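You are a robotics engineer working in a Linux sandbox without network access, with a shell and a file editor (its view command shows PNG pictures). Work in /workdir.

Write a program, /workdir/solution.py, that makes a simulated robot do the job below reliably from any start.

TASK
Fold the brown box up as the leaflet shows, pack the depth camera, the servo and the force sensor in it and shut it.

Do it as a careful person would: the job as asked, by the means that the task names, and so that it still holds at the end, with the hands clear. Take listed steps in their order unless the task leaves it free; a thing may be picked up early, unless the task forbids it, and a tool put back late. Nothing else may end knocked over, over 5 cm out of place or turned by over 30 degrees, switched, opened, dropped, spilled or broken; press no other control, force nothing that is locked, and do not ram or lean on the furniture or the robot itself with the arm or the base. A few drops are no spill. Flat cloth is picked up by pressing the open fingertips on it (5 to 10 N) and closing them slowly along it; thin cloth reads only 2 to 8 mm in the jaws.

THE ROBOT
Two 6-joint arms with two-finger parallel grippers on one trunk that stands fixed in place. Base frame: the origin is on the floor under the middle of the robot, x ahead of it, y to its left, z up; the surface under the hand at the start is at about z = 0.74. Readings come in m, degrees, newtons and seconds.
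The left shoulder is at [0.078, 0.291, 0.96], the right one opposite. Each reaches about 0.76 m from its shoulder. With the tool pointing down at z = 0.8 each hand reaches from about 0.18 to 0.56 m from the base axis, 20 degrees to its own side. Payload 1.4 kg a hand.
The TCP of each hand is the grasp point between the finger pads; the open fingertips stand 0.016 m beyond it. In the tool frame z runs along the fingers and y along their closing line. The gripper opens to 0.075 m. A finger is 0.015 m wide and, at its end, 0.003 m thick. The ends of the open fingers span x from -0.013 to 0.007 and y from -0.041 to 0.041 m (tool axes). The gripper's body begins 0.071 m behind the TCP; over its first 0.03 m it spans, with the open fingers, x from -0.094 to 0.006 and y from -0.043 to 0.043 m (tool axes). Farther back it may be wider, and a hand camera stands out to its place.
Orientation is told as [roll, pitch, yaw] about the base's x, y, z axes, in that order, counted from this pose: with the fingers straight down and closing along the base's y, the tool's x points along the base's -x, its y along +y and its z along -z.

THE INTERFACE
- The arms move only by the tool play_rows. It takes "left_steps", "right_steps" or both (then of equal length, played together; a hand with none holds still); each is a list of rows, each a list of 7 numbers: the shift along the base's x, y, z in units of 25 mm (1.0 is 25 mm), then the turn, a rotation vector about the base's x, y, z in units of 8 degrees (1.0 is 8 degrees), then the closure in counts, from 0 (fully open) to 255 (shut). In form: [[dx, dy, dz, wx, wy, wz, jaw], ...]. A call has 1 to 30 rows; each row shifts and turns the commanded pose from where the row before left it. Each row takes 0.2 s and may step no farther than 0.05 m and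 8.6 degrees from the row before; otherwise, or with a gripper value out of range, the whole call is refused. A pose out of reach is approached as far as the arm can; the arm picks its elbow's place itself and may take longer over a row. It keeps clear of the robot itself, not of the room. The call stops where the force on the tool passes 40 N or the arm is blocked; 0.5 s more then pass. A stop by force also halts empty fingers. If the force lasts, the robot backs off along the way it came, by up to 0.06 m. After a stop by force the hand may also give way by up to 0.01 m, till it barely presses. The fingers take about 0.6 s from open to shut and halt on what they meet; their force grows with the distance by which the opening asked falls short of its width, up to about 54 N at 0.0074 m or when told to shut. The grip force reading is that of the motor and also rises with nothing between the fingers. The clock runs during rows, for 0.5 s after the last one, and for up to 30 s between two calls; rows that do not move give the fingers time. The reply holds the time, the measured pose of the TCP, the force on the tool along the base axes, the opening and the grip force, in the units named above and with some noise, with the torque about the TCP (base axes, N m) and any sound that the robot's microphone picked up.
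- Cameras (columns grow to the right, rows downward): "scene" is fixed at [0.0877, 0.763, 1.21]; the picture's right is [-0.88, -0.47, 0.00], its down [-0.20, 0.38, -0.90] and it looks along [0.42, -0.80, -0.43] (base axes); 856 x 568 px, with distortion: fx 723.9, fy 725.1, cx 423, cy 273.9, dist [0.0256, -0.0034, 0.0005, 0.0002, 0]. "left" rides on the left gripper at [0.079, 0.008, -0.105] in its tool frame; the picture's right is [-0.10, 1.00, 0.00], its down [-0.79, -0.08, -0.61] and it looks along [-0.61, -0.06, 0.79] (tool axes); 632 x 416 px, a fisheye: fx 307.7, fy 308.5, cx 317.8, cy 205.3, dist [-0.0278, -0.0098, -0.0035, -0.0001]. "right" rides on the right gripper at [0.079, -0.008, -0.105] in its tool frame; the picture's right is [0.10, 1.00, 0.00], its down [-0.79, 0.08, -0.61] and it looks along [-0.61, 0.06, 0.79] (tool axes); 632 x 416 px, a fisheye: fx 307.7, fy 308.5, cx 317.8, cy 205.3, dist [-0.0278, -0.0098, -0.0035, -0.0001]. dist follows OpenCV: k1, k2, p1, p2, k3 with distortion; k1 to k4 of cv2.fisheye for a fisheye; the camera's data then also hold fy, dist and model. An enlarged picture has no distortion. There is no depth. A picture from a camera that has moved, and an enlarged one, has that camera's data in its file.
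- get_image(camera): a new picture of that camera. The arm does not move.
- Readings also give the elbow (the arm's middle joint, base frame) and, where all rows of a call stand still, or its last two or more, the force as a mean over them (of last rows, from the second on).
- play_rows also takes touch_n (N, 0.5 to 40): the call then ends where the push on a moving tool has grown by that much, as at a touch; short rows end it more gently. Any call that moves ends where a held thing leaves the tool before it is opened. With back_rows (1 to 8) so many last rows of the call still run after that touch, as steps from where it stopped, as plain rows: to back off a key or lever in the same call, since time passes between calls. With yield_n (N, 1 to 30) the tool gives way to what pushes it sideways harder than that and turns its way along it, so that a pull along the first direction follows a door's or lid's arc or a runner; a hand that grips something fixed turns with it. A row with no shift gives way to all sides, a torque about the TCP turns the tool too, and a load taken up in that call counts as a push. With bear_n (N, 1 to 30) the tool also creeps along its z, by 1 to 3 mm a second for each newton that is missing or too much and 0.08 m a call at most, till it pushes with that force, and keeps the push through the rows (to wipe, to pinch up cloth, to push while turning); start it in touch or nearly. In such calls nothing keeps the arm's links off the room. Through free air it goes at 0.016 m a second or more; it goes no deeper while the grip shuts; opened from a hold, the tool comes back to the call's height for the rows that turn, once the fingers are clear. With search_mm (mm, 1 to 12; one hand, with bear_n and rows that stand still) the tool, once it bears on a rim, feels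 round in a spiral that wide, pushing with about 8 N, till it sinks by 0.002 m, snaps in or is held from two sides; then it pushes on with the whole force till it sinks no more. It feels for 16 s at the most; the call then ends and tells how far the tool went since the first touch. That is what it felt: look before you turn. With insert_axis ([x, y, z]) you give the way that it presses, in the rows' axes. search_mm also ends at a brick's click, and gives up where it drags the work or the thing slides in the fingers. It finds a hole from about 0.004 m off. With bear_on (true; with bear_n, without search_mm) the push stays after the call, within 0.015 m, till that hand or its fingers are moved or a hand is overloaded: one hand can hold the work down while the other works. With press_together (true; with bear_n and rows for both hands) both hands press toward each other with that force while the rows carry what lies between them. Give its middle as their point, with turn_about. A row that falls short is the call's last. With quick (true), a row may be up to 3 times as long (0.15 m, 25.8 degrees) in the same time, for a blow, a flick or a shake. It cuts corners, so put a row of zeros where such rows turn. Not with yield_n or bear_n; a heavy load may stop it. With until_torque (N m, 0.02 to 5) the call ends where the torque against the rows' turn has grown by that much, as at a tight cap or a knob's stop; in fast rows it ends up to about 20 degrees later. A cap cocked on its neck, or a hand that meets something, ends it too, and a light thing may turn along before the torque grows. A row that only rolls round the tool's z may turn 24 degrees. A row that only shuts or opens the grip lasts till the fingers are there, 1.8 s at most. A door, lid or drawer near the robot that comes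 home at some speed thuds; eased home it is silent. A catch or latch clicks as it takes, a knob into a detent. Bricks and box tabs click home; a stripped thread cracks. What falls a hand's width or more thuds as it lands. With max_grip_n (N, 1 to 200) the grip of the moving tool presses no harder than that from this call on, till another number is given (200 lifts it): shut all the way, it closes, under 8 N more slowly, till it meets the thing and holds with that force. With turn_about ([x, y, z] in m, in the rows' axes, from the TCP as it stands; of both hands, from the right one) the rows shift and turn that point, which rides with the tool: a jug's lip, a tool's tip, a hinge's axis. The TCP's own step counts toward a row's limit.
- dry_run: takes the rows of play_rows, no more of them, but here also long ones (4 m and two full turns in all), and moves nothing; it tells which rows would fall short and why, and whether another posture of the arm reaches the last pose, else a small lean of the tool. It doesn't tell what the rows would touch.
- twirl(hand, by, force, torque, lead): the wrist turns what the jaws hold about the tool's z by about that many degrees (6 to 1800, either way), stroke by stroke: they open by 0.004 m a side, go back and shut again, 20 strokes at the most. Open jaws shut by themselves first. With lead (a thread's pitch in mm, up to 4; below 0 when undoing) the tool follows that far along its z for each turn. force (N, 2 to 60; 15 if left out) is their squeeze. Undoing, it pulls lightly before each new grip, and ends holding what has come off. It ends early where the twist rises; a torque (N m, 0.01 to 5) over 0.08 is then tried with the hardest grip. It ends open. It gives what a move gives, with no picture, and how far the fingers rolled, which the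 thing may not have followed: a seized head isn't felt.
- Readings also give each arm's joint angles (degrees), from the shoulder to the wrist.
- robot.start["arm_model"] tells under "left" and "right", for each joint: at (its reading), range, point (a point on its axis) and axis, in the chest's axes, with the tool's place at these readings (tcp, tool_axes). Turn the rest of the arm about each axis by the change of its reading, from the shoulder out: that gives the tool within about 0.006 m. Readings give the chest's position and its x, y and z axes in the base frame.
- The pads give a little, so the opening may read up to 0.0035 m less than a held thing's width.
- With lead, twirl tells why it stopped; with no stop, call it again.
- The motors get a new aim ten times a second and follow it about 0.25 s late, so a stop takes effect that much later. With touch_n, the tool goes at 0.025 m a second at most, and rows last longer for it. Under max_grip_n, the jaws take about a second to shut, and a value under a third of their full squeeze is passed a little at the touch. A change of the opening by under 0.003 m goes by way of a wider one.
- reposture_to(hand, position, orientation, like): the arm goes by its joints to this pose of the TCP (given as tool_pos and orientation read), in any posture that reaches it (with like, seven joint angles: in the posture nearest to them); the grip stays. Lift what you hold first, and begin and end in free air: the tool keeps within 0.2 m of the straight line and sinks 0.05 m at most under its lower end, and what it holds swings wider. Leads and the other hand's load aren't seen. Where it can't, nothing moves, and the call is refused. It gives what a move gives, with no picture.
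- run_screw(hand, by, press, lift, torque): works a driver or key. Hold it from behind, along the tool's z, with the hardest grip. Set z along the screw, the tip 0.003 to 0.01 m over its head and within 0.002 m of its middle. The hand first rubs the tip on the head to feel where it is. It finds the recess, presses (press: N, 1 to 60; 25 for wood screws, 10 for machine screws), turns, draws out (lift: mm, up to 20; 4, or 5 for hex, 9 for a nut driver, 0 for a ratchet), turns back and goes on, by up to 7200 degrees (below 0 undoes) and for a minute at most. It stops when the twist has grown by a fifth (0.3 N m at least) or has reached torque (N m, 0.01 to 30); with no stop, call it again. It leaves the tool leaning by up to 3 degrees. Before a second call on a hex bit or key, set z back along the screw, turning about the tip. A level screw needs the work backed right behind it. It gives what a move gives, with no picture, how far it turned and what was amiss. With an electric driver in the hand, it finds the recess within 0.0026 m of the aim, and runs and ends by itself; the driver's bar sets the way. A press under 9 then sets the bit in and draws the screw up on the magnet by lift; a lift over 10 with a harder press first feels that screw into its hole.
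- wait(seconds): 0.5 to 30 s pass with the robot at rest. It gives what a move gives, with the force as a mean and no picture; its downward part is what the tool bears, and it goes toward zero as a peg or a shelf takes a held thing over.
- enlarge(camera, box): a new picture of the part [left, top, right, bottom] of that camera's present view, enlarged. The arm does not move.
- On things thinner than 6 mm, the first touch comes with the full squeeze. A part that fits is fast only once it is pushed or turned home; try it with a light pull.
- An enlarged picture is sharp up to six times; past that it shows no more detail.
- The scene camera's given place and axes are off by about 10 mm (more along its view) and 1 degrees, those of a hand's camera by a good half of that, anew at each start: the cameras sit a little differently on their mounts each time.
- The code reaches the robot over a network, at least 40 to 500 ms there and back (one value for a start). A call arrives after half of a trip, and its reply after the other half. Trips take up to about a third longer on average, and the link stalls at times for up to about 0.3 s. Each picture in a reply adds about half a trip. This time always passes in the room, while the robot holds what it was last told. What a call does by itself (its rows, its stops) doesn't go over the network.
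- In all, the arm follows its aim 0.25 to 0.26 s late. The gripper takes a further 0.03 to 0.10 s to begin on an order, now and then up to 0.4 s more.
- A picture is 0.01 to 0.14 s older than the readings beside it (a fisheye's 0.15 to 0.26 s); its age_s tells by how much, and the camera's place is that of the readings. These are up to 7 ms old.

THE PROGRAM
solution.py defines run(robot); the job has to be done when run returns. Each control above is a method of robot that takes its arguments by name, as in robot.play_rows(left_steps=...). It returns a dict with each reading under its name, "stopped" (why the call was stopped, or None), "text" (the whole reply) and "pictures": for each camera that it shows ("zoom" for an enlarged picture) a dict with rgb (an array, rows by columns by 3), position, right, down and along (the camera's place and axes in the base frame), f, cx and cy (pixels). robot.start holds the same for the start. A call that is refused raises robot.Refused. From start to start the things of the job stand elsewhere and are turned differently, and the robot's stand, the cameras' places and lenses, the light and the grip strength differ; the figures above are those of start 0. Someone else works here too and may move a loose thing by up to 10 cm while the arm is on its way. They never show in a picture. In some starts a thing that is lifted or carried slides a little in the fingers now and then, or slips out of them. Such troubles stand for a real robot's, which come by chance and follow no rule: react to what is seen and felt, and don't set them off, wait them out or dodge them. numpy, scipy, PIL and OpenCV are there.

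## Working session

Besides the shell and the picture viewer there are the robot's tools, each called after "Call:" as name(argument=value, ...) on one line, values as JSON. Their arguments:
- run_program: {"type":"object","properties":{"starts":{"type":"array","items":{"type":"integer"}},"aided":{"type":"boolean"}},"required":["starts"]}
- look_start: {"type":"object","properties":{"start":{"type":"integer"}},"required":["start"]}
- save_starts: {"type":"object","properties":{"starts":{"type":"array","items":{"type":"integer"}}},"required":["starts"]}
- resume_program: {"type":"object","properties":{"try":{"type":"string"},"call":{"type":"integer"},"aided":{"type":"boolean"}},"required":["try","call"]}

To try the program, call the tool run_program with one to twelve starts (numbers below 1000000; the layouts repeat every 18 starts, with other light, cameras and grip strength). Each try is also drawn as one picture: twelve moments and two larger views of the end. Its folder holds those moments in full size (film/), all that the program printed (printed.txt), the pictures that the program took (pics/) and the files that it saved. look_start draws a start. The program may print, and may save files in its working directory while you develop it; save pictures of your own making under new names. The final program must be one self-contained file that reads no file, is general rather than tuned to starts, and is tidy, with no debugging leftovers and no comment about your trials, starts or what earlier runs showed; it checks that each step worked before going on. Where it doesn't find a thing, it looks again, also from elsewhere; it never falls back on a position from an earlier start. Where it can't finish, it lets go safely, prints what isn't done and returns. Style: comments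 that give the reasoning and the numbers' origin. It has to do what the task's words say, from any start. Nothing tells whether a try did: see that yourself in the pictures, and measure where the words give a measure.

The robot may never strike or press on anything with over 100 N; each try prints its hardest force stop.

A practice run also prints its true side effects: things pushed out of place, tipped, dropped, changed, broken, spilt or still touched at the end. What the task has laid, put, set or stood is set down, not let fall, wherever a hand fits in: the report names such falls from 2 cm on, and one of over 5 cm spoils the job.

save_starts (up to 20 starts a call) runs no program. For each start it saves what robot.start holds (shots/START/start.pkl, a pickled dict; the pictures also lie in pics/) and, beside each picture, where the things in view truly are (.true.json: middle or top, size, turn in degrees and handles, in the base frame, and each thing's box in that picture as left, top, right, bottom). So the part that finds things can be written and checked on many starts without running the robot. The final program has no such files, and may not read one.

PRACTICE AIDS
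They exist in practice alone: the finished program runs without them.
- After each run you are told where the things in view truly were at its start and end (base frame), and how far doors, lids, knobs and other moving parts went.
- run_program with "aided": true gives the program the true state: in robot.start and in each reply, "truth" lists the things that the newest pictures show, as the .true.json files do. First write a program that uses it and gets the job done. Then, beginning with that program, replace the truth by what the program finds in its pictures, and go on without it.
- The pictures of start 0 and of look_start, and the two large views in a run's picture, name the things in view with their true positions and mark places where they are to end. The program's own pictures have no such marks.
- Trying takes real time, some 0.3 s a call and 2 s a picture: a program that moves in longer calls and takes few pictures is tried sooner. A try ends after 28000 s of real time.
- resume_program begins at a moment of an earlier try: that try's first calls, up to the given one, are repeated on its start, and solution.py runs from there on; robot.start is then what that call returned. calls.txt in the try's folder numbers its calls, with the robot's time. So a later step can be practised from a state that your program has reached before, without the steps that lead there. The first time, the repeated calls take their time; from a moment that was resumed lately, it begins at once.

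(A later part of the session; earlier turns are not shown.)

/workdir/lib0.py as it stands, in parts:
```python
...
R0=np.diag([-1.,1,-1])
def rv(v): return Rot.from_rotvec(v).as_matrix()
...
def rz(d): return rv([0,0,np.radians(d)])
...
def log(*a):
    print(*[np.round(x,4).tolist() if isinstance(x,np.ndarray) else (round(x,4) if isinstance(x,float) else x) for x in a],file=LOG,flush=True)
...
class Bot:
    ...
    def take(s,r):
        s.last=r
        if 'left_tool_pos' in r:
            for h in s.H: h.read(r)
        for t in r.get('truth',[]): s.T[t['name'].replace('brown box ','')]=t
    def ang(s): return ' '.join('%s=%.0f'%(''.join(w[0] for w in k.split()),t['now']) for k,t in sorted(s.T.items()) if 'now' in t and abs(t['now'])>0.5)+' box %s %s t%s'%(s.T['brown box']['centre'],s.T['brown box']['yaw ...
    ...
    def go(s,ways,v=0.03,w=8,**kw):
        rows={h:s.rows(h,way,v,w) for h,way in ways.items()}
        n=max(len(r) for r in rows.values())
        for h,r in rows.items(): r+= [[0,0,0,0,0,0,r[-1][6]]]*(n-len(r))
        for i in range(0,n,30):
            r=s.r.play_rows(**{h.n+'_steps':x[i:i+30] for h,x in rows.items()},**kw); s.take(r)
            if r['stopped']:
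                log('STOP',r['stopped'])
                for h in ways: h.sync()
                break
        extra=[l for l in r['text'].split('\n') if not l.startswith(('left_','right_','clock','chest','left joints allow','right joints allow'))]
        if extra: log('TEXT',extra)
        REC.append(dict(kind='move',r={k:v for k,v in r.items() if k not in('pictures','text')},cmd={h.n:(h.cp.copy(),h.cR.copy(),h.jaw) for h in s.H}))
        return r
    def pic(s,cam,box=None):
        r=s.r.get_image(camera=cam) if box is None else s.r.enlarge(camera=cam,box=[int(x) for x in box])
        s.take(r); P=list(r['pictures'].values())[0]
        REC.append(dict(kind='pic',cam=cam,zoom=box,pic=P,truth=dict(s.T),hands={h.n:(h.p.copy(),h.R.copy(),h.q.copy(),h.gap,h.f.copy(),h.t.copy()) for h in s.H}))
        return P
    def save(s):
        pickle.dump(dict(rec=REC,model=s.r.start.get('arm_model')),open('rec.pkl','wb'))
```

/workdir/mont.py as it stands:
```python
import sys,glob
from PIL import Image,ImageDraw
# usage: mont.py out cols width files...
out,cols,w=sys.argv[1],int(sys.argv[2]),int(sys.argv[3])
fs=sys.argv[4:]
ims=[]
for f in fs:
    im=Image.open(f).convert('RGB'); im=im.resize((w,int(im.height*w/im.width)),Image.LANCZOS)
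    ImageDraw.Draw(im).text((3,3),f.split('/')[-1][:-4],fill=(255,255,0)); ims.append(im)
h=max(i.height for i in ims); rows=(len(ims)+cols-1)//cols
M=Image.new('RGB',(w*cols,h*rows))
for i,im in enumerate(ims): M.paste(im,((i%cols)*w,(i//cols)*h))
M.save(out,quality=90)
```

```bash
cd /workdir; ls runs/004*; cat runs/004*/log.txt
```

```text
calls.txt
film
film.png
log.txt
pics
printed.txt
rec.pkl
solution.py
left [1.2, 2.8, -2.4] [-0.6, -0.6, -0.8] [-3.9, 2.9, -1.4] [0.0, -0.03, -0.08] [35.4, 32.8, 0.0, 71.8, 74.5, 89.8, 34.5]
left [-4.9, 0.2, 2.5] [0.2, 0.6, 0.6] [-5.7, 4.1, -1.1] [-0.01, 0.05, 0.06] [32.3, 46.0, 0.0, 67.1, 67.5, 89.9, 32.9]
left [-1.2, -2.3, 1.6] [-0.1, 0.1, 0.7] [-6.1, 3.1, 0.1] [0.01, 0.03, 0.01] [29.3, 63.3, 0.0, 51.1, 65.6, 89.9, 30.0]
left [-0.8, -0.4, -1.6] [0.1, 0.4, 1.7] [5.7, -1.8, -1.1] [-0.02, 0.03, 0.03] [32.8, 65.7, 0.0, 47.2, 67.4, 89.9, -10.5]
left [-3.3, 2.0, -2.5] [0.4, 0.7, 1.7] [5.9, -5.2, -2.6] [0.02, 0.04, 0.02] [36.0, 59.5, 0.0, 59.5, 61.8, 89.9, -52.3]
TEXT ["left hand out of reach, approached as far as the arm can: row 3 (row 3: the arm can't take that pose from this posture; short by 0.026 m and 0.0 degrees)"]
left [-48.6, -2.5, -4.5] [-0.7, -0.8, 0.5] [-4.2, 2.8, 1.1] [-0.04, -0.04, 0.07] [33.0, 78.1, 0.0, 20.6, 80.2, 89.9, -56.5]
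left [-52.2, 5.9, -6.1] [0.8, 1.0, -1.0] [3.3, -2.4, -1.4] [0.08, 0.03, -0.05] [49.3, 34.8, 0.0, 103.5, 42.9, 89.8, -41.7]
left [-50.1, 4.5, -7.4] [1.1, 0.1, 0.8] [-5.9, 2.8, 1.3] [0.07, 0.05, 0.06] [31.7, 36.7, 0.0, 100.0, 30.0, 70.0, -55.2]
TEXT ['left hand out of reach, approached as far as the arm can: row 5 (row 5: joint 4 at its end (1 is at the shoulder); short by 0.001 m and 3.0 degrees)']
left [-45.9, -3.7, -8.2] [-3.5, -3.6, 1.1] [-6.2, 4.1, 0.3] [-0.02, -0.02, 0.04] [34.4, 70.1, 0.0, 40.4, 85.4, 75.0, -57.4]
left [-61.2, 6.6, -10.1] [-0.5, 0.8, -2.0] [2.3, -2.3, -1.4] [0.01, 0.07, -0.05] [46.4, 34.7, 0.0, 109.7, 17.4, 106.3, -48.1]
left [-53.5, 5.2, -7.7] [3.8, 0.5, -2.4] [5.6, -3.5, -1.9] [0.05, 0.01, -0.02] [30.5, 46.5, 0.0, 82.5, 53.3, 93.1, 73.1]
left [-52.6, 2.4, -3.9] [2.1, -1.9, 1.2] [-2.4, 1.6, 2.4] [0.04, 0.01, 0.0] [33.0, 50.4, 0.0, 76.9, 52.3, 92.9, 34.2]
TEXT ['right hand out of reach, approached as far as the arm can: row 17 (row 17: joint 4 at its end (1 is at the shoulder); short by 0.022 m and 0.0 degrees)']
right [-5.1, -18.5, 0.6] [1.2, -0.7, 0.7] [-6.3, -6.3, -1.7] [0.03, 0.0, 0.07] [45.1, 50.2, 0.0, 41.6, 86.9, 89.7, 44.4]
right [-8.2, -21.5, 1.1] [0.3, -0.0, -0.8] [-5.7, -5.8, -0.1] [0.05, 0.08, -0.05] [41.0, 62.6, 0.0, 36.7, 80.5, 89.8, 41.8]
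TEXT ["right hand out of reach, approached as far as the arm can: row 2 (row 2: the arm can't take that pose from this posture; short by 0.01 m and 0.0 degrees)"]
right [-28.7, -19.2, 28.4] [0.9, -0.7, -0.7] [-2.3, -2.5, 0.8] [0.04, 0.0, -0.05] [39.1, 76.3, 0.0, 19.1, 83.5, 89.8, 39.8]
TEXT ['right hand out of reach, approached as far as the arm can: row 1 (row 1: joint 4 at its end (1 is at the shoulder); short by 0.002 m and 4.0 degrees)']
right [-29.4, -20.9, 30.1] [1.0, -0.3, -42.4] [-0.9, -1.1, 0.9] [0.01, 0.01, -0.02] [39.2, 77.1, 0.0, 17.0, 84.8, 89.8, 36.6]
TEXT ['right hand out of reach, approached as far as the arm can: row 2 (row 2: joint 4 at its end (1 is at the shoulder); short by 0.002 m and 8.0 degrees)']
right [-33.1, -24.2, 27.6] [0.6, 0.2, -79.7] [0.2, -0.2, -0.1] [-0.01, 0.03, -0.08] [39.7, 78.5, 0.0, 14.9, 86.1, 89.7, 29.4]
TEXT ["right hand out of reach, approached as far as the arm can: row 1 (row 1: the arm can't take that pose from this posture; short by 0.024 m and 0.0 degrees)"]
right [-133.1, -24.3, 17.3] [0.6, 0.2, -79.4] [0.7, -0.1, -0.7] [-0.01, 0.02, -0.09] [39.7, 78.5, 0.0, 14.9, 86.1, 89.7, 29.1]
right [-133.9, -28.7, 17.2] [-0.4, 0.4, -77.6] [2.3, 3.9, -1.5] [-0.02, 0.05, 0.04] [58.4, 35.1, 0.0, 96.8, 48.4, 89.6, 46.0]
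right [-131.7, -31.8, 16.7] [-0.5, 32.1, -73.4] [-2.7, -2.8, 1.3] [-0.04, 0.04, -0.04] [40.9, 34.1, 0.0, 101.9, 27.3, 73.2, 33.7]
right [-130.6, -23.0, 18.1] [-30.5, 0.4, -73.1] [-5.9, -5.5, 1.3] [0.02, 0.0, -0.1] [41.9, 70.2, 0.0, 39.2, 86.8, 72.7, 29.1]
right [-140.4, -32.0, 14.9] [32.5, 1.8, -70.3] [1.9, 3.9, -1.2] [-0.03, 0.07, 0.04] [55.3, 32.9, 0.0, 100.6, 31.8, 108.7, 40.1]
TEXT ['right hand out of reach, approached as far as the arm can: row 11 (row 11: joint 6 at its end (1 is at the shoulder); short by 0.002 m and 6.0 degrees)']
right [-128.5, -25.9, 18.6] [-6.5, -13.9, -20.1] [0.4, 0.5, 0.5] [-0.03, -0.07, 0.02] [51.7, 35.7, 0.0, 94.1, 49.3, 105.2, 116.8]
right [-130.8, -28.9, 16.9] [4.0, -14.2, -22.7] [2.2, 3.3, 0.6] [-0.08, 0.0, -0.07] [49.3, 34.9, 0.0, 98.8, 35.8, 100.3, 71.3]
TEXT ["right hand out of reach, approached as far as the arm can: row 13 (row 13: the arm would meet the robot's body; short by 0.023 m and 0.0 degrees)"]
```

```bash
cd /workdir; cat > cam.py <<'E'
import numpy as np, cv2
def camR(P): return np.array([P['right'],P['down'],P['along']],float).T
def proj_c(P,Xc):
    x,y,z=Xc[...,0],Xc[...,1],Xc[...,2]; f=P['f']; fy=P.get('fy',f); m=P.get('model')
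    if m=='fisheye':
        r=np.hypot(x,y)+1e-12; th=np.arctan2(r,z); k=P['dist']; t2=th*th
        d=th*(1+t2*(k[0]+t2*(k[1]+t2*(k[2]+t2*k[3]))))/r
        return np.stack([f*d*x+P['cx'],fy*d*y+P['cy']],-1)
    a,b=x/z,y/z
    if m=='radial':
        k1,k2,p1,p2,k3=P['dist']; r2=a*a+b*b; d=1+r2*(k1+r2*(k2+r2*k3))
        a,b=a*d+2*p1*a*b+p2*(r2+2*a*a),b*d+p1*(r2+2*b*b)+2*p2*a*b
    return np.stack([f*a+P['cx'],fy*b+P['cy']],-1)
def proj(P,X): return proj_c(P,(X-np.array(P['position']))@camR(P))
E
python3 - <<'E'
import pickle,numpy as np,cv2
from cam import *
D=pickle.load(open('runs/004_start2/rec.pkl','rb'))
pics=[r for r in D['rec'] if r['kind']=='pic']
a=np.radians(-166.1); c=np.array([0.456,0.055,0.743]); U=np.array([np.cos(a),np.sin(a),0]);V=np.array([-np.sin(a),np.cos(a),0])
s=3.4
vv,uu=np.meshgrid(np.arange(-200*s,310*s)/s/1000,np.arange(-170*s,170*s)/s/1000)
X=c+uu[...,None]*U+vv[...,None]*V
out=None
for r in pics[:7]:
    P=r['pic']; px=proj(P,X).astype(np.float32)
    im=cv2.remap(P['rgb'],px[...,0],px[...,1],cv2.INTER_CUBIC)
    ok=(px[...,0]>2)&(px[...,0]<853)&(px[...,1]>2)&(px[...,1]<565)
    if out is None: out=im
    else: out[ok]=im[ok]
cv2.imwrite('v/ortho.png',out[...,::-1])
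E
```

```text
(no output)
```

View /workdir/v/ortho.png

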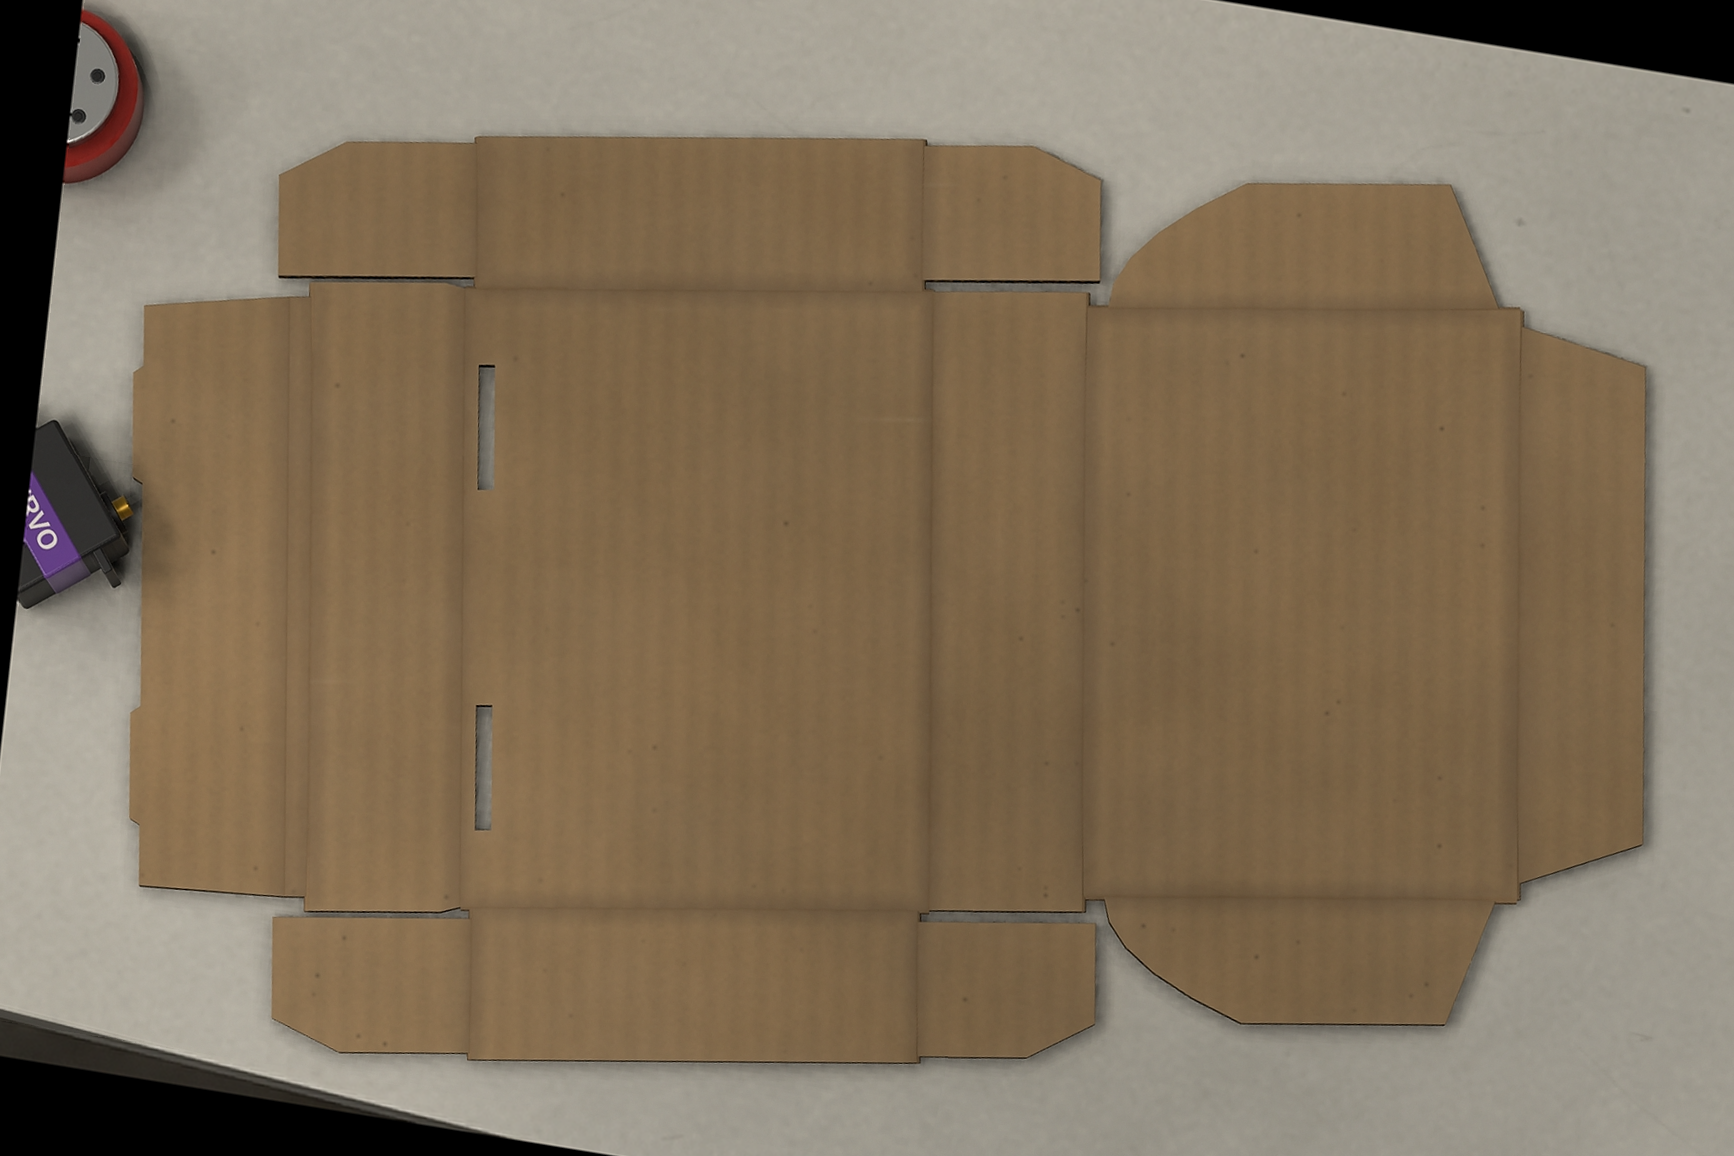

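```bash
cd /workdir
cat > flatfit.py <<'E'
import numpy as np, cv2
from cam import *
from scipy.spatial.transform import Rotation as Rot
from scipy.optimize import least_squares
from scipy.ndimage import map_coordinates
half=[(0,-163.6),(33,-163.6),(34.5,-166.7),(65.5,-166.7),(67,-163.6),(85.5,-163.6),(88.6,-115),(92.6,-114.9),(94.5,-124.3),(124.4,-124.3),(134.4,-104.4),(134.4,-66.5),(136.4,-66.5),(136.4,66.5),(134.4,66.5),(134.4,98.4),(124.4,118.3),(94.5,118.3),(94,122.5),(101.8,127.3),(109.4,135.6),(117,147.7),(123.8,161.6),(123.8,221.3),(87.5,235.5),(87.5,242.8),(82,242.8),(70.5,278.8),(0,278.8)]
OUT=np.array(half+[(-u,v) for u,v in half[-2:0:-1]])/1000
def samples(poly,step=0.004):
    X=[];N=[]
    for a,b in zip(poly,np.roll(poly,-1,0)):
        L=np.linalg.norm(b-a); n=int(L/step)
        if L<0.0095: continue
        for k in range(n): X.append(a+(b-a)*(k+.5)/n); N.append(np.array([b[1]-a[1],a[0]-b[0]])/L)
    return np.array(X),np.array(N)
SX,SN=samples(OUT)
for s in (1,-1):
    p=np.array([(32,-64.9),(32,-60),(68.5,-60),(68.5,-64.9)])/1000*[s,1]
    x,n=samples(p[::s],0.002); SX=np.r_[SX,x];SN=np.r_[SN,n]
def fit(P,c,yaw,draw=None):
    U=np.array([[np.cos(yaw),np.sin(yaw),0],[-np.sin(yaw),np.cos(yaw),0]])
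    X=SX@U+[c[0],c[1],0.743]; N=SN@U
    im=cv2.GaussianBlur(P['rgb'].astype(np.float32),(0,0),0.7); ch=(im[...,0]-im[...,2])/(im.sum(2)+30); g=im[...,2]
    Rc=camR(P); pc=np.array(P['position']); x=np.zeros(6)
    def pr(x,X): return proj_c(P,(X-pc-x[:3])@(Rot.from_rotvec(x[3:]).as_matrix()@Rc))
    for rad in (30,25,15,10,6,4,3,3):
        p=pr(x,X); t=pr(x,X+np.cross([0,0,1],N)*1e-3)-p; n=np.c_[t[:,1],-t[:,0]]; n/=np.linalg.norm(n,axis=1)[:,None]; n*=np.sign(((pr(x,X+N*1e-3)-p)*n).sum(1))[:,None]
        s=np.arange(-rad-2,rad+2.1,0.5); q=p[:,None]+n[:,None]*s[None,:,None]
        C=map_coordinates(ch,[q[...,1],q[...,0]],order=1); G=map_coordinates(g,[q[...,1],q[...,0]],order=1)
        d=(C[:,:-4]-C[:,4:])*(G[:,4:]>G[:,:-4]*1.05); k=d.argmax(1); ok=d.max(1)>0.04
        tgt=(p+n*s[k+2][:,None])[ok]
        f=lambda x:np.r_[((pr(x,X[ok])-tgt)*n[ok]).sum(1),x[:3]/0.02,x[3:]/0.1]
        x=least_squares(f,x,loss='cauchy',f_scale=max(rad/4,0.7),x_scale=[.01]*3+[.05]*3).x
    if draw is not None:
        o=P['rgb'].copy()
        for a in pr(x,X): cv2.circle(o,(int(a[0]*4),int(a[1]*4)),2,(0,255,0),-1,shift=2)
        for a in pr(x*0,X): cv2.circle(o,(int(a[0]*4),int(a[1]*4)),2,(255,0,0),-1,shift=2)
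        cv2.imwrite(draw,o[...,::-1])
    return x,ok.sum(),np.median(np.abs(f(x)[:-6]))
if __name__=='__main__':
    import pickle
    D=pickle.load(open('runs/004_start2/rec.pkl','rb'))
    pics=[r for r in D['rec'] if r['kind']=='pic'][7:]
    np.set_printoptions(precision=1,suppress=True,linewidth=200)
    for i,r in enumerate(pics):
        P=r['pic']; x,n,e=fit(P,[0.456,0.055],np.radians(-166.1),f'v/f{i:02d}.png')
        p,R,q=r['hands'][r['cam']][:3]; pc=np.array(P['position'])
        dt=x[:3]+Rot.from_rotvec(x[3:]).as_matrix()@(p-pc)-(p-pc)
        print(r['cam'][0],n,'%.2f'%e,'dcam',x[:3]*1000,'drot',np.degrees(x[3:]),'tool',R.T@np.degrees(x[3:]),'dtcp',dt*1000,q[[0,1,3,4,5,6]].round())
E
python3 flatfit.py; python3 mont.py v/a.jpg 3 600 v/f00.png v/f01.png v/f02.png v/f04.png v/f06.png v/f09.png
```

```text
l 337 0.01 dcam [ 9.3  7.4 -1.6] drot [-1.9  0.6  2.1] tool [ 1.9  0.5 -2.2] dtcp [ 8.6  6.8 -2.1] [35. 33. 72. 74. 90. 34.]
l 285 0.02 dcam [ 6.  -1.   3.6] drot [-1.5  1.4  3.1] tool [ 1.5  1.4 -3.1] dtcp [3.7 0.3 1.9] [32. 46. 67. 68. 90. 33.]
l 219 0.03 dcam [4.7 0.2 6.5] drot [-1.8  1.2  3. ] tool [ 1.8  1.3 -3. ] dtcp [2.8 0.9 5. ] [29. 63. 51. 66. 90. 30.]
l 203 0.02 dcam [ 2.4 -7.3 -3.6] drot [-2.3  0.7  6.4] tool [ 2.2 -1.1 -6.4] dtcp [ 7.9 -5.5 -1.8] [ 33.  66.  47.  67.  90. -10.]
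l 173 0.06 dcam [-9.7  1.1 -7.8] drot [-1.3  2.4  6.6] tool [ 2.5 -1.4 -6.5] dtcp [-4.8 -2.  -5.7] [ 36.  60.  60.  62.  90. -52.]
l 162 0.05 dcam [-2.4 -3.2 -9.4] drot [-2.7  0.4  2.9] tool [ 0.4 -2.7 -3. ] dtcp [ 1.2 -8.3 -5.4] [ 33.  78.  21.  80.  90. -56.]
l 181 0.08 dcam [ 1.2 -0.7 -5.6] drot [-0.6  2.5  2.3] tool [ 2.5 -0.6 -2.3] dtcp [-0.2 -2.2 -4.4] [ 49.  35. 104.  43.  90. -42.]
l 245 0.02 dcam [-7.8 -0.1  0.1] drot [-0.3  2.3  3.2] tool [ 0.8 -0.3 -3.8] dtcp [-4.1 -0.7  1. ] [ 32.  37. 100.  30.  70. -55.]
l 175 0.01 dcam [  0.8  -5.5 -10.4] drot [-3.8 -1.8  3.9] tool [-2.  -4.9 -2.1] dtcp [  9.7 -14.   -5.6] [ 34.  70.  40.  85.  75. -57.]
l 212 0.47 dcam [-1.6  1.2 -9.3] drot [-1.2  6.4  1.5] tool [ 6.3 -0.6 -2. ] dtcp [-10.5  -0.1 -10.7] [ 46.  35. 110.  17. 106. -48.]
l 192 0.02 dcam [ 6.7 12.3 -3.2] drot [-0.7  0.3 -0.6] tool [0.3 0.6 0.7] dtcp [ 6.9 10.4 -4.2] [30. 46. 82. 53. 93. 73.]
l 249 0.05 dcam [12.2 -3.8 -1.4] drot [-1.8  1.   6.3] tool [ 1.5  1.3 -6.4] dtcp [10.5  2.  -2.8] [33. 50. 77. 52. 93. 34.]
r 344 0.01 dcam [ 6.  -0.6 -4. ] drot [-1.4  0.1  0.3] tool [ 1.4  0.1 -0.3] dtcp [ 5.8 -2.8 -4.4] [45. 50. 42. 87. 90. 44.]
r 307 0.02 dcam [ 1.  -1.4  1.3] drot [-2.3  1.  -0.1] tool [2.4 0.9 0.2] dtcp [-0.7 -5.8 -0.2] [41. 63. 37. 80. 90. 42.]
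r 262 0.06 dcam [ 4.1 -1.7 -7.5] drot [-2.2  0.9 -0.3] tool [2.2 0.9 0.3] dtcp [ 2.4 -6.  -9.1] [39. 76. 19. 84. 90. 40.]
r 255 0.03 dcam [ 4.6 -1.8 -3. ] drot [-2.   0.6 -1.2] tool [2.  0.7 1.2] dtcp [ 3.7 -7.2 -4.2] [39. 77. 17. 85. 90. 37.]
r 246 0.02 dcam [ 5.4 -3.3 -2.4] drot [-1.9  0.4 -0.6] tool [1.9 0.7 0.6] dtcp [ 4.9 -7.7 -3.6] [40. 78. 15. 86. 90. 29.]
r 246 0.03 dcam [ 5.1 -4.2 -3.1] drot [-2.2  0.7 -0.3] tool [2.1 1.1 0.3] dtcp [ 3.9 -8.7 -4.9] [40. 78. 15. 86. 90. 29.]
r 173 0.07 dcam [12.5 -7.5 -2.1] drot [-2.9  0.6  1. ] tool [ 2.7  1.2 -1. ] dtcp [ 11.  -11.6  -4. ] [58. 35. 97. 48. 90. 46.]
r 304 0.02 dcam [ 3.1 -2.7 -0.2] drot [-4.6  0.8 -1.1] tool [4.5 1.  1.3] dtcp [  3.1 -11.4  -5.8] [ 41.  34. 102.  27.  73.  34.]
r 254 0.48 dcam [ 7.1 -1.7 -5.8] drot [-1.9  0.2 -0.1] tool [1.7 0.5 0.9] dtcp [ 6.8 -6.  -6.8] [42. 70. 39. 87. 73. 29.]
r 287 0.01 dcam [ 4.5 -8.1  2.4] drot [-2.9  3.7  0.3] tool [ 1.7  4.1 -1.4] dtcp [ -0.  -11.1  -5.8] [ 55.  33. 101.  32. 109.  40.]
r 280 0.02 dcam [ 1.3 -8.  -6.2] drot [-1.9  0.7  1. ] tool [ 1.1 -1.3 -1.5] dtcp [ 1.9 -9.7 -4.1] [ 52.  36.  94.  49. 105. 117.]
r 297 0.03 dcam [ 7.2 -0.8 -4.3] drot [-2.3  0.8 -3.2] tool [ 3.1 -0.5  2.5] dtcp [ 4.8 -9.6 -4.6] [ 49.  35.  99.  36. 100.  71.]
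```

View /workdir/v/a.jpg

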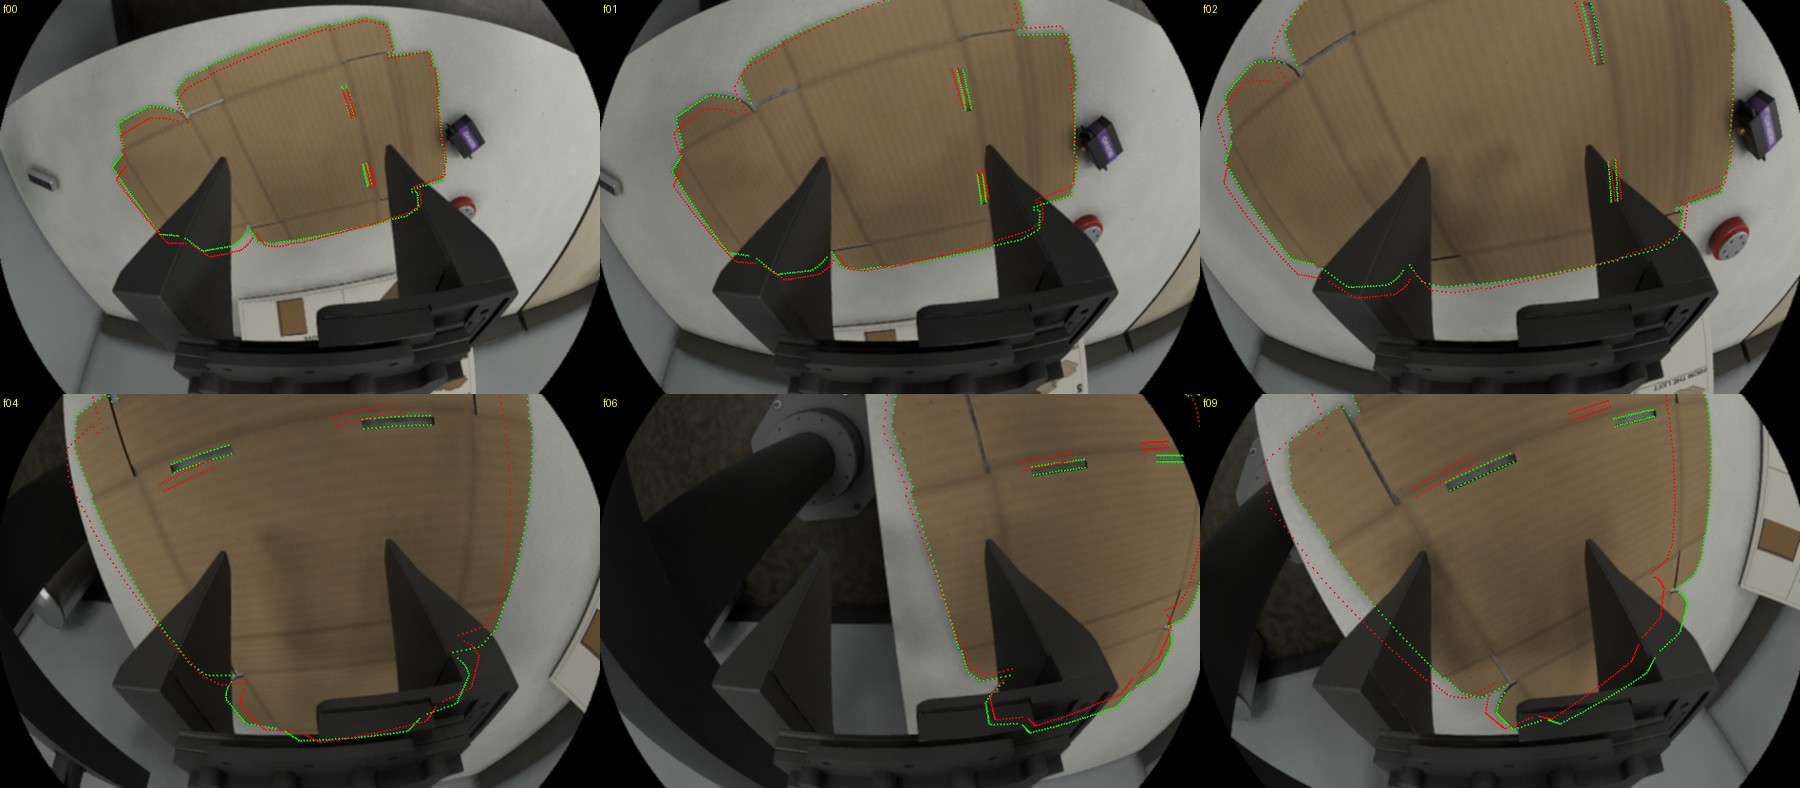

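```bash
cd /workdir; cat >> lib0.py <<'E'
class Frame:
    """box frame; points in mm, z above table"""
    def __init__(s,b):
        t=b.T['brown box']; s.c=np.array(t['centre'][:2]+[0.74]); s.R=rz(t['yaw'])
    def w(s,p): return s.c+s.R@np.array(p,float)/1000
    def loc(s,p): return s.R.T@(p-s.c)*1000
    def ori(s,cam_az,lean_u=0,lean_v=0):
        # camera towards azimuth cam_az (box frame); hand body leans towards +u / +v by degrees
        return s.R@rv(np.radians([-lean_v,lean_u,0]))@rz(cam_az+180)@R0
    def pose(s,p,R,gap=0,side=None):
        # fingertip on the side of direction `side` (box frame), or the middle
        y=0 if side is None else np.sign(R[:,1]@(s.R@np.array(side,float)))*gap/2000
        return (s.w(p)-R@np.array([0,y,0.016]),R,255*(1-gap/75))
    def tip(s,h,side=None):
        y=0 if side is None else np.sign(h.R[:,1]@(s.R@np.array(side,float)))*h.gap/2
        return s.loc(h.p+h.R@np.array([0,y,0.016])).round(1)
E
sed -i "s/            if r\['stopped'\]:/            if r['stopped'] or 'out of reach' in r['text']:/" lib0.py
cat > e2.py <<'E'
def run(robot):
    b=Bot(robot); L,R=b.L,b.Rt; F=Frame(b)
    Z=[200,200,540,426]
    oL=F.ori(0,0,-20)
    oR=F.ori(90,-8,15); U=[1,0,0]
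    b.go({L:[F.pose([0,-50,40],oL)],R:[F.pose([155,30,40],oR,75,U)]})
    b.go({L:[F.pose([0,-50,-20],oL)]},v=0.01)
    log('hold',F.tip(L),L.f)
    for z in (10,5,0,-5,-10):
        b.go({R:[F.pose([155,30,z],oR,75,U)]},v=0.01); log(z,F.tip(R,U),R.f)
    z0=F.tip(R,U)[2]
    b.pic('scene',Z); b.pic('right')
    for u in (145,135,125,115):
        b.go({R:[F.pose([u,30,z0-3],oR,75,U)]},v=0.005); log(u,F.tip(R,U),R.f,b.ang())
    b.pic('right')
    u0=F.tip(R,U)[0]-45
    for du,z in ((25,5),(25,10),(23,15),(20,20),(15,25),(10,28),(0,28)):
        b.go({R:[F.pose([u0+du,30,z0+z],oR,75,U)]},v=0.005); log(du,z,F.tip(R,U),R.f,b.ang())
    b.pic('scene',Z); b.pic('right')
    for du in (0,-10,-20,-30,-40):
        b.go({R:[F.pose([u0+du,30,z0+22],oR,75,U)]},v=0.01); log('push',du,F.tip(R,U),R.f,b.ang())
        b.go({R:[F.pose([u0+40,30,z0+25],oR,75,U)]},v=0.01); log('back',F.tip(R,U),R.f,b.ang())
    for k in range(3):
        b.take(robot.wait(seconds=3)); log('wait',b.ang())
    b.pic('scene',Z); b.pic('right')
    b.save()
E
cat lib0.py e2.py > solution.py
```

```text
(no output)
```

Call:
run_program(starts=[6], aided=true)

```text
start 6: the program ran to its end; ended at 60 s after 38 calls; force stops 2, the hardest at 51 N; side effects: kit is still touched; picture: runs/005_start6/film.png
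truly, at the start (base frame, m): brown box middle [0.382, -0.057, 0.741], turned -156.0 degrees; depth camera middle [0.273, -0.378, 0.75], turned -25.0 degrees; brown box inside top [0.382, -0.059, 0.743], turned -156.0 degrees; servo middle [0.338, 0.31, 0.75], turned -15.0 degrees; force sensor middle [0.208, 0.145, 0.749], turned -21.0 degrees; brown box right back ear middle [0.316, -0.188, 0.741], turned to 0.0 degrees (shut 90.0, open 0.0); brown box right lid wing middle [0.362, -0.265, 0.741], turned to 0.0 degrees (shut 90.0, open 0.0); brown box back wall middle [0.42, -0.141, 0.741], turned to -0.0 degrees (shut 90.0, open 0.0); brown box right side middle [0.278, -0.105, 0.741], turned to 0.0 degrees (shut 90.0, open 0.0); brown box lid middle [0.455, -0.22, 0.741], turned to -0.0 degrees (shut 90.0, open 0.0); brown box inner wall middle [0.323, 0.073, 0.741], turned to 0.0 degrees (shut 90.0, open 0.0); brown box lid flap middle [0.489, -0.295, 0.741], turned to 0.0 degrees (shut 90.0, open 0.0); brown box wall top middle [0.333, 0.05, 0.741], turned to -0.0 degrees (shut 90.0, open 0.0); brown box front wall middle [0.344, 0.026, 0.741], turned to -0.0 degrees (shut 90.0, open 0.0); brown box right front ear middle [0.239, -0.019, 0.741], turned to -0.0 degrees (shut 90.0, open 0.0); brown box left back ear middle [0.523, -0.094, 0.741], turned to 0.0 degrees (shut 90.0, open 0.0)
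truly, at the end (base frame, m): brown box middle [0.383, -0.06, 0.741], turned -156.0 degrees; depth camera middle [0.273, -0.378, 0.75], turned -25.0 degrees; brown box inside top [0.383, -0.061, 0.743], turned -156.0 degrees; servo middle [0.338, 0.31, 0.75], turned -15.0 degrees; force sensor middle [0.208, 0.145, 0.749], turned -21.0 degrees; brown box front wall middle [0.345, 0.024, 0.742], turned to 0.0 degrees (shut 90.0, open 0.0); brown box right side middle [0.279, -0.107, 0.742], turned to 0.5 degrees (shut 90.0, open 0.0); brown box wall top middle [0.334, 0.047, 0.742], turned to -0.0 degrees (shut 90.0, open 0.0); brown box right back ear middle [0.316, -0.19, 0.742], turned to 0.4 degrees (shut 90.0, open 0.0); brown box inner wall middle [0.323, 0.071, 0.742], turned to -0.0 degrees (shut 90.0, open 0.0); brown box left front ear middle [0.447, 0.073, 0.742], turned to 0.0 degrees (shut 90.0, open 0.0); brown box right front ear middle [0.24, -0.021, 0.742], turned to 0.0 degrees (shut 90.0, open 0.0); brown box left side middle [0.487, -0.013, 0.742], turned to 0.0 degrees (shut 90.0, open 0.0); brown box back wall middle [0.42, -0.143, 0.742], turned to 0.0 degrees (shut 90.0, open 0.0); brown box right lid wing middle [0.363, -0.268, 0.742], turned to -0.0 degrees (shut 90.0, open 0.0); brown box left back ear middle [0.524, -0.096, 0.742], turned to 0.1 degrees (shut 90.0, open 0.0)
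truly, parts that move: brown box right back ear turns from 90 (shut) to 0 (open) degrees: 0 at the start, 0 to 0.4 on the way, 0.4 at the end; brown box right lid wing turns from 90 (shut) to 0 (open) degrees: 0 at the start, 0 to 0 on the way, -0 at the end; brown box back wall turns from 90 (shut) to 0 (open) degrees: -0 at the start, -0 to 0.2 on the way, 0 at the end; brown box right side turns from 90 (shut) to 0 (open) degrees: 0 at the start, 0 to 0.5 on the way, 0.5 at the end; brown box lid turns from 90 (shut) to 0 (open) degrees: -0 at the start, -0 to -0 on the way, -0 at the end; brown box inner wall turns from 90 (shut) to 0 (open) degrees: 0 at the start, 0 to 0 on the way, -0 at the end; brown box lid flap turns from 90 (shut) to 0 (open) degrees: 0 at the start, 0 to 0 on the way, 0 at the end; brown box wall top turns from 90 (shut) to 0 (open) degrees: -0 at the start, -0 to -0 on the way, -0 at the end
```

```bash
cd /workdir; cat runs/005*/log.txt; python3 mont.py v/a.jpg 3 560 $(ls runs/005*/pics/*.png | tail -n +4)
```

```text
STOP stopped in row 6 (left hand): the force on the tool passed its limit at 46 N (the readings are from after the stop); the commanded pose is now the measured one
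TEXT ['stops so far: 1, the hardest at 46 N', 'stopped in row 6 (left hand): the force on the tool passed its limit at 46 N (the readings are from after the stop); the commanded pose is now the measured one']
hold [3.3, -47.7, 8.8] [-1.0, 1.8, 6.1]
TEXT ['stops so far: 1, the hardest at 46 N']
10 [157.7, 32.5, 14.5] [-0.6, -0.7, 2.9]
TEXT ['stops so far: 1, the hardest at 46 N']
5 [156.1, 32.3, 11.7] [-3.9, -1.9, 17.7]
TEXT ['stops so far: 1, the hardest at 46 N']
0 [157.0, 32.6, 10.5] [-3.4, -1.9, 29.2]
TEXT ['stops so far: 1, the hardest at 46 N']
-5 [159.9, 33.1, 8.2] [-6.5, -2.9, 36.5]
STOP stopped in row 1 (right hand): the force on the tool passed its limit at 51 N (the readings are from after the stop); the commanded pose is now the measured one
TEXT ['stops so far: 2, the hardest at 51 N', 'stopped in row 1 (right hand): the force on the tool passed its limit at 51 N (the readings are from after the stop); the commanded pose is now the measured one']
-10 [156.6, 32.8, 12.4] [-0.6, -0.3, 16.9]
TEXT ['stops so far: 2, the hardest at 51 N']
145 [155.4, 32.9, 13.9] [-4.6, -2.2, 26.5]  box [0.382, -0.06, 0.741] -156.0 t0
TEXT ['stops so far: 2, the hardest at 51 N']
135 [154.4, 32.9, 17.0] [-6.1, -0.8, 27.7]  box [0.383, -0.06, 0.741] -156.0 t0
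TEXT ['stops so far: 2, the hardest at 51 N']
125 [152.8, 32.8, 20.2] [-6.6, -1.0, 28.5]  box [0.383, -0.06, 0.741] -156.0 t0
TEXT ['stops so far: 2, the hardest at 51 N']
115 [151.1, 32.1, 23.2] [-8.5, -1.5, 25.6]  box [0.383, -0.06, 0.741] -156.0 t0
TEXT ['stops so far: 2, the hardest at 51 N']
25 5 [153.2, 31.1, 19.9] [0.0, -0.1, 9.1]  box [0.383, -0.06, 0.741] -156.0 t0
TEXT ['stops so far: 2, the hardest at 51 N']
25 10 [142.4, 29.9, 17.9] [1.1, -0.2, -3.3]  box [0.383, -0.06, 0.741] -156.0 t0
TEXT ['stops so far: 2, the hardest at 51 N']
23 15 [133.4, 28.8, 20.3] [-0.2, 0.2, -3.7]  box [0.383, -0.06, 0.741] -156.0 t0
TEXT ['stops so far: 2, the hardest at 51 N']
20 20 [130.9, 28.8, 25.7] [0.3, 0.3, -2.9]  box [0.383, -0.06, 0.741] -156.0 t0
TEXT ['stops so far: 2, the hardest at 51 N']
15 25 [124.8, 28.3, 31.6] [-0.8, 0.1, -2.3]  box [0.383, -0.06, 0.741] -156.0 t0
TEXT ['stops so far: 2, the hardest at 51 N']
10 28 [119.0, 28.3, 35.5] [-2.7, -1.5, 0.4]  box [0.383, -0.06, 0.741] -156.0 t0
TEXT ['stops so far: 2, the hardest at 51 N']
0 28 [108.7, 28.1, 35.9] [-4.8, -0.9, 1.1]  box [0.383, -0.06, 0.741] -156.0 t0
TEXT ['stops so far: 2, the hardest at 51 N']
push 0 [111.8, 28.7, 31.2] [-0.6, 1.0, 1.9]  box [0.383, -0.06, 0.741] -156.0 t0
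TEXT ['stops so far: 2, the hardest at 51 N']
back [152.1, 31.2, 33.4] [3.7, 0.8, -1.9]  box [0.383, -0.06, 0.741] -156.0 t0
TEXT ['stops so far: 2, the hardest at 51 N']
push -10 [98.5, 28.5, 30.5] [-4.0, -2.0, 1.2]  box [0.383, -0.06, 0.741] -156.0 t0
TEXT ['stops so far: 2, the hardest at 51 N']
back [152.7, 31.4, 32.6] [3.3, 1.8, -1.9]  box [0.383, -0.06, 0.741] -156.0 t0
TEXT ['stops so far: 2, the hardest at 51 N']
push -20 [90.1, 29.5, 31.4] [-3.9, -0.2, 1.3]  box [0.383, -0.06, 0.741] -156.0 t0
TEXT ['stops so far: 2, the hardest at 51 N']
back [153.1, 31.6, 32.5] [3.7, 1.7, -0.8]  box [0.383, -0.06, 0.741] -156.0 t0
TEXT ['stops so far: 2, the hardest at 51 N']
push -30 [79.8, 28.5, 30.4] [-4.1, -2.5, 1.5]  box [0.383, -0.06, 0.741] -156.0 t0
TEXT ['stops so far: 2, the hardest at 51 N']
back [152.3, 31.0, 33.5] [3.6, 1.0, -2.3]  box [0.383, -0.06, 0.741] -156.0 t0
TEXT ['stops so far: 2, the hardest at 51 N']
push -40 [69.7, 29.4, 30.4] [-5.1, -2.4, 0.4]  box [0.383, -0.06, 0.741] -156.0 t0
TEXT ['stops so far: 2, the hardest at 51 N']
back [152.4, 31.2, 33.0] [2.5, 0.4, -2.3]  box [0.383, -0.06, 0.741] -156.0 t0
wait  box [0.383, -0.06, 0.741] -156.0 t0
wait  box [0.383, -0.06, 0.741] -156.0 t0
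wait  box [0.383, -0.06, 0.741] -156.0 t0
```

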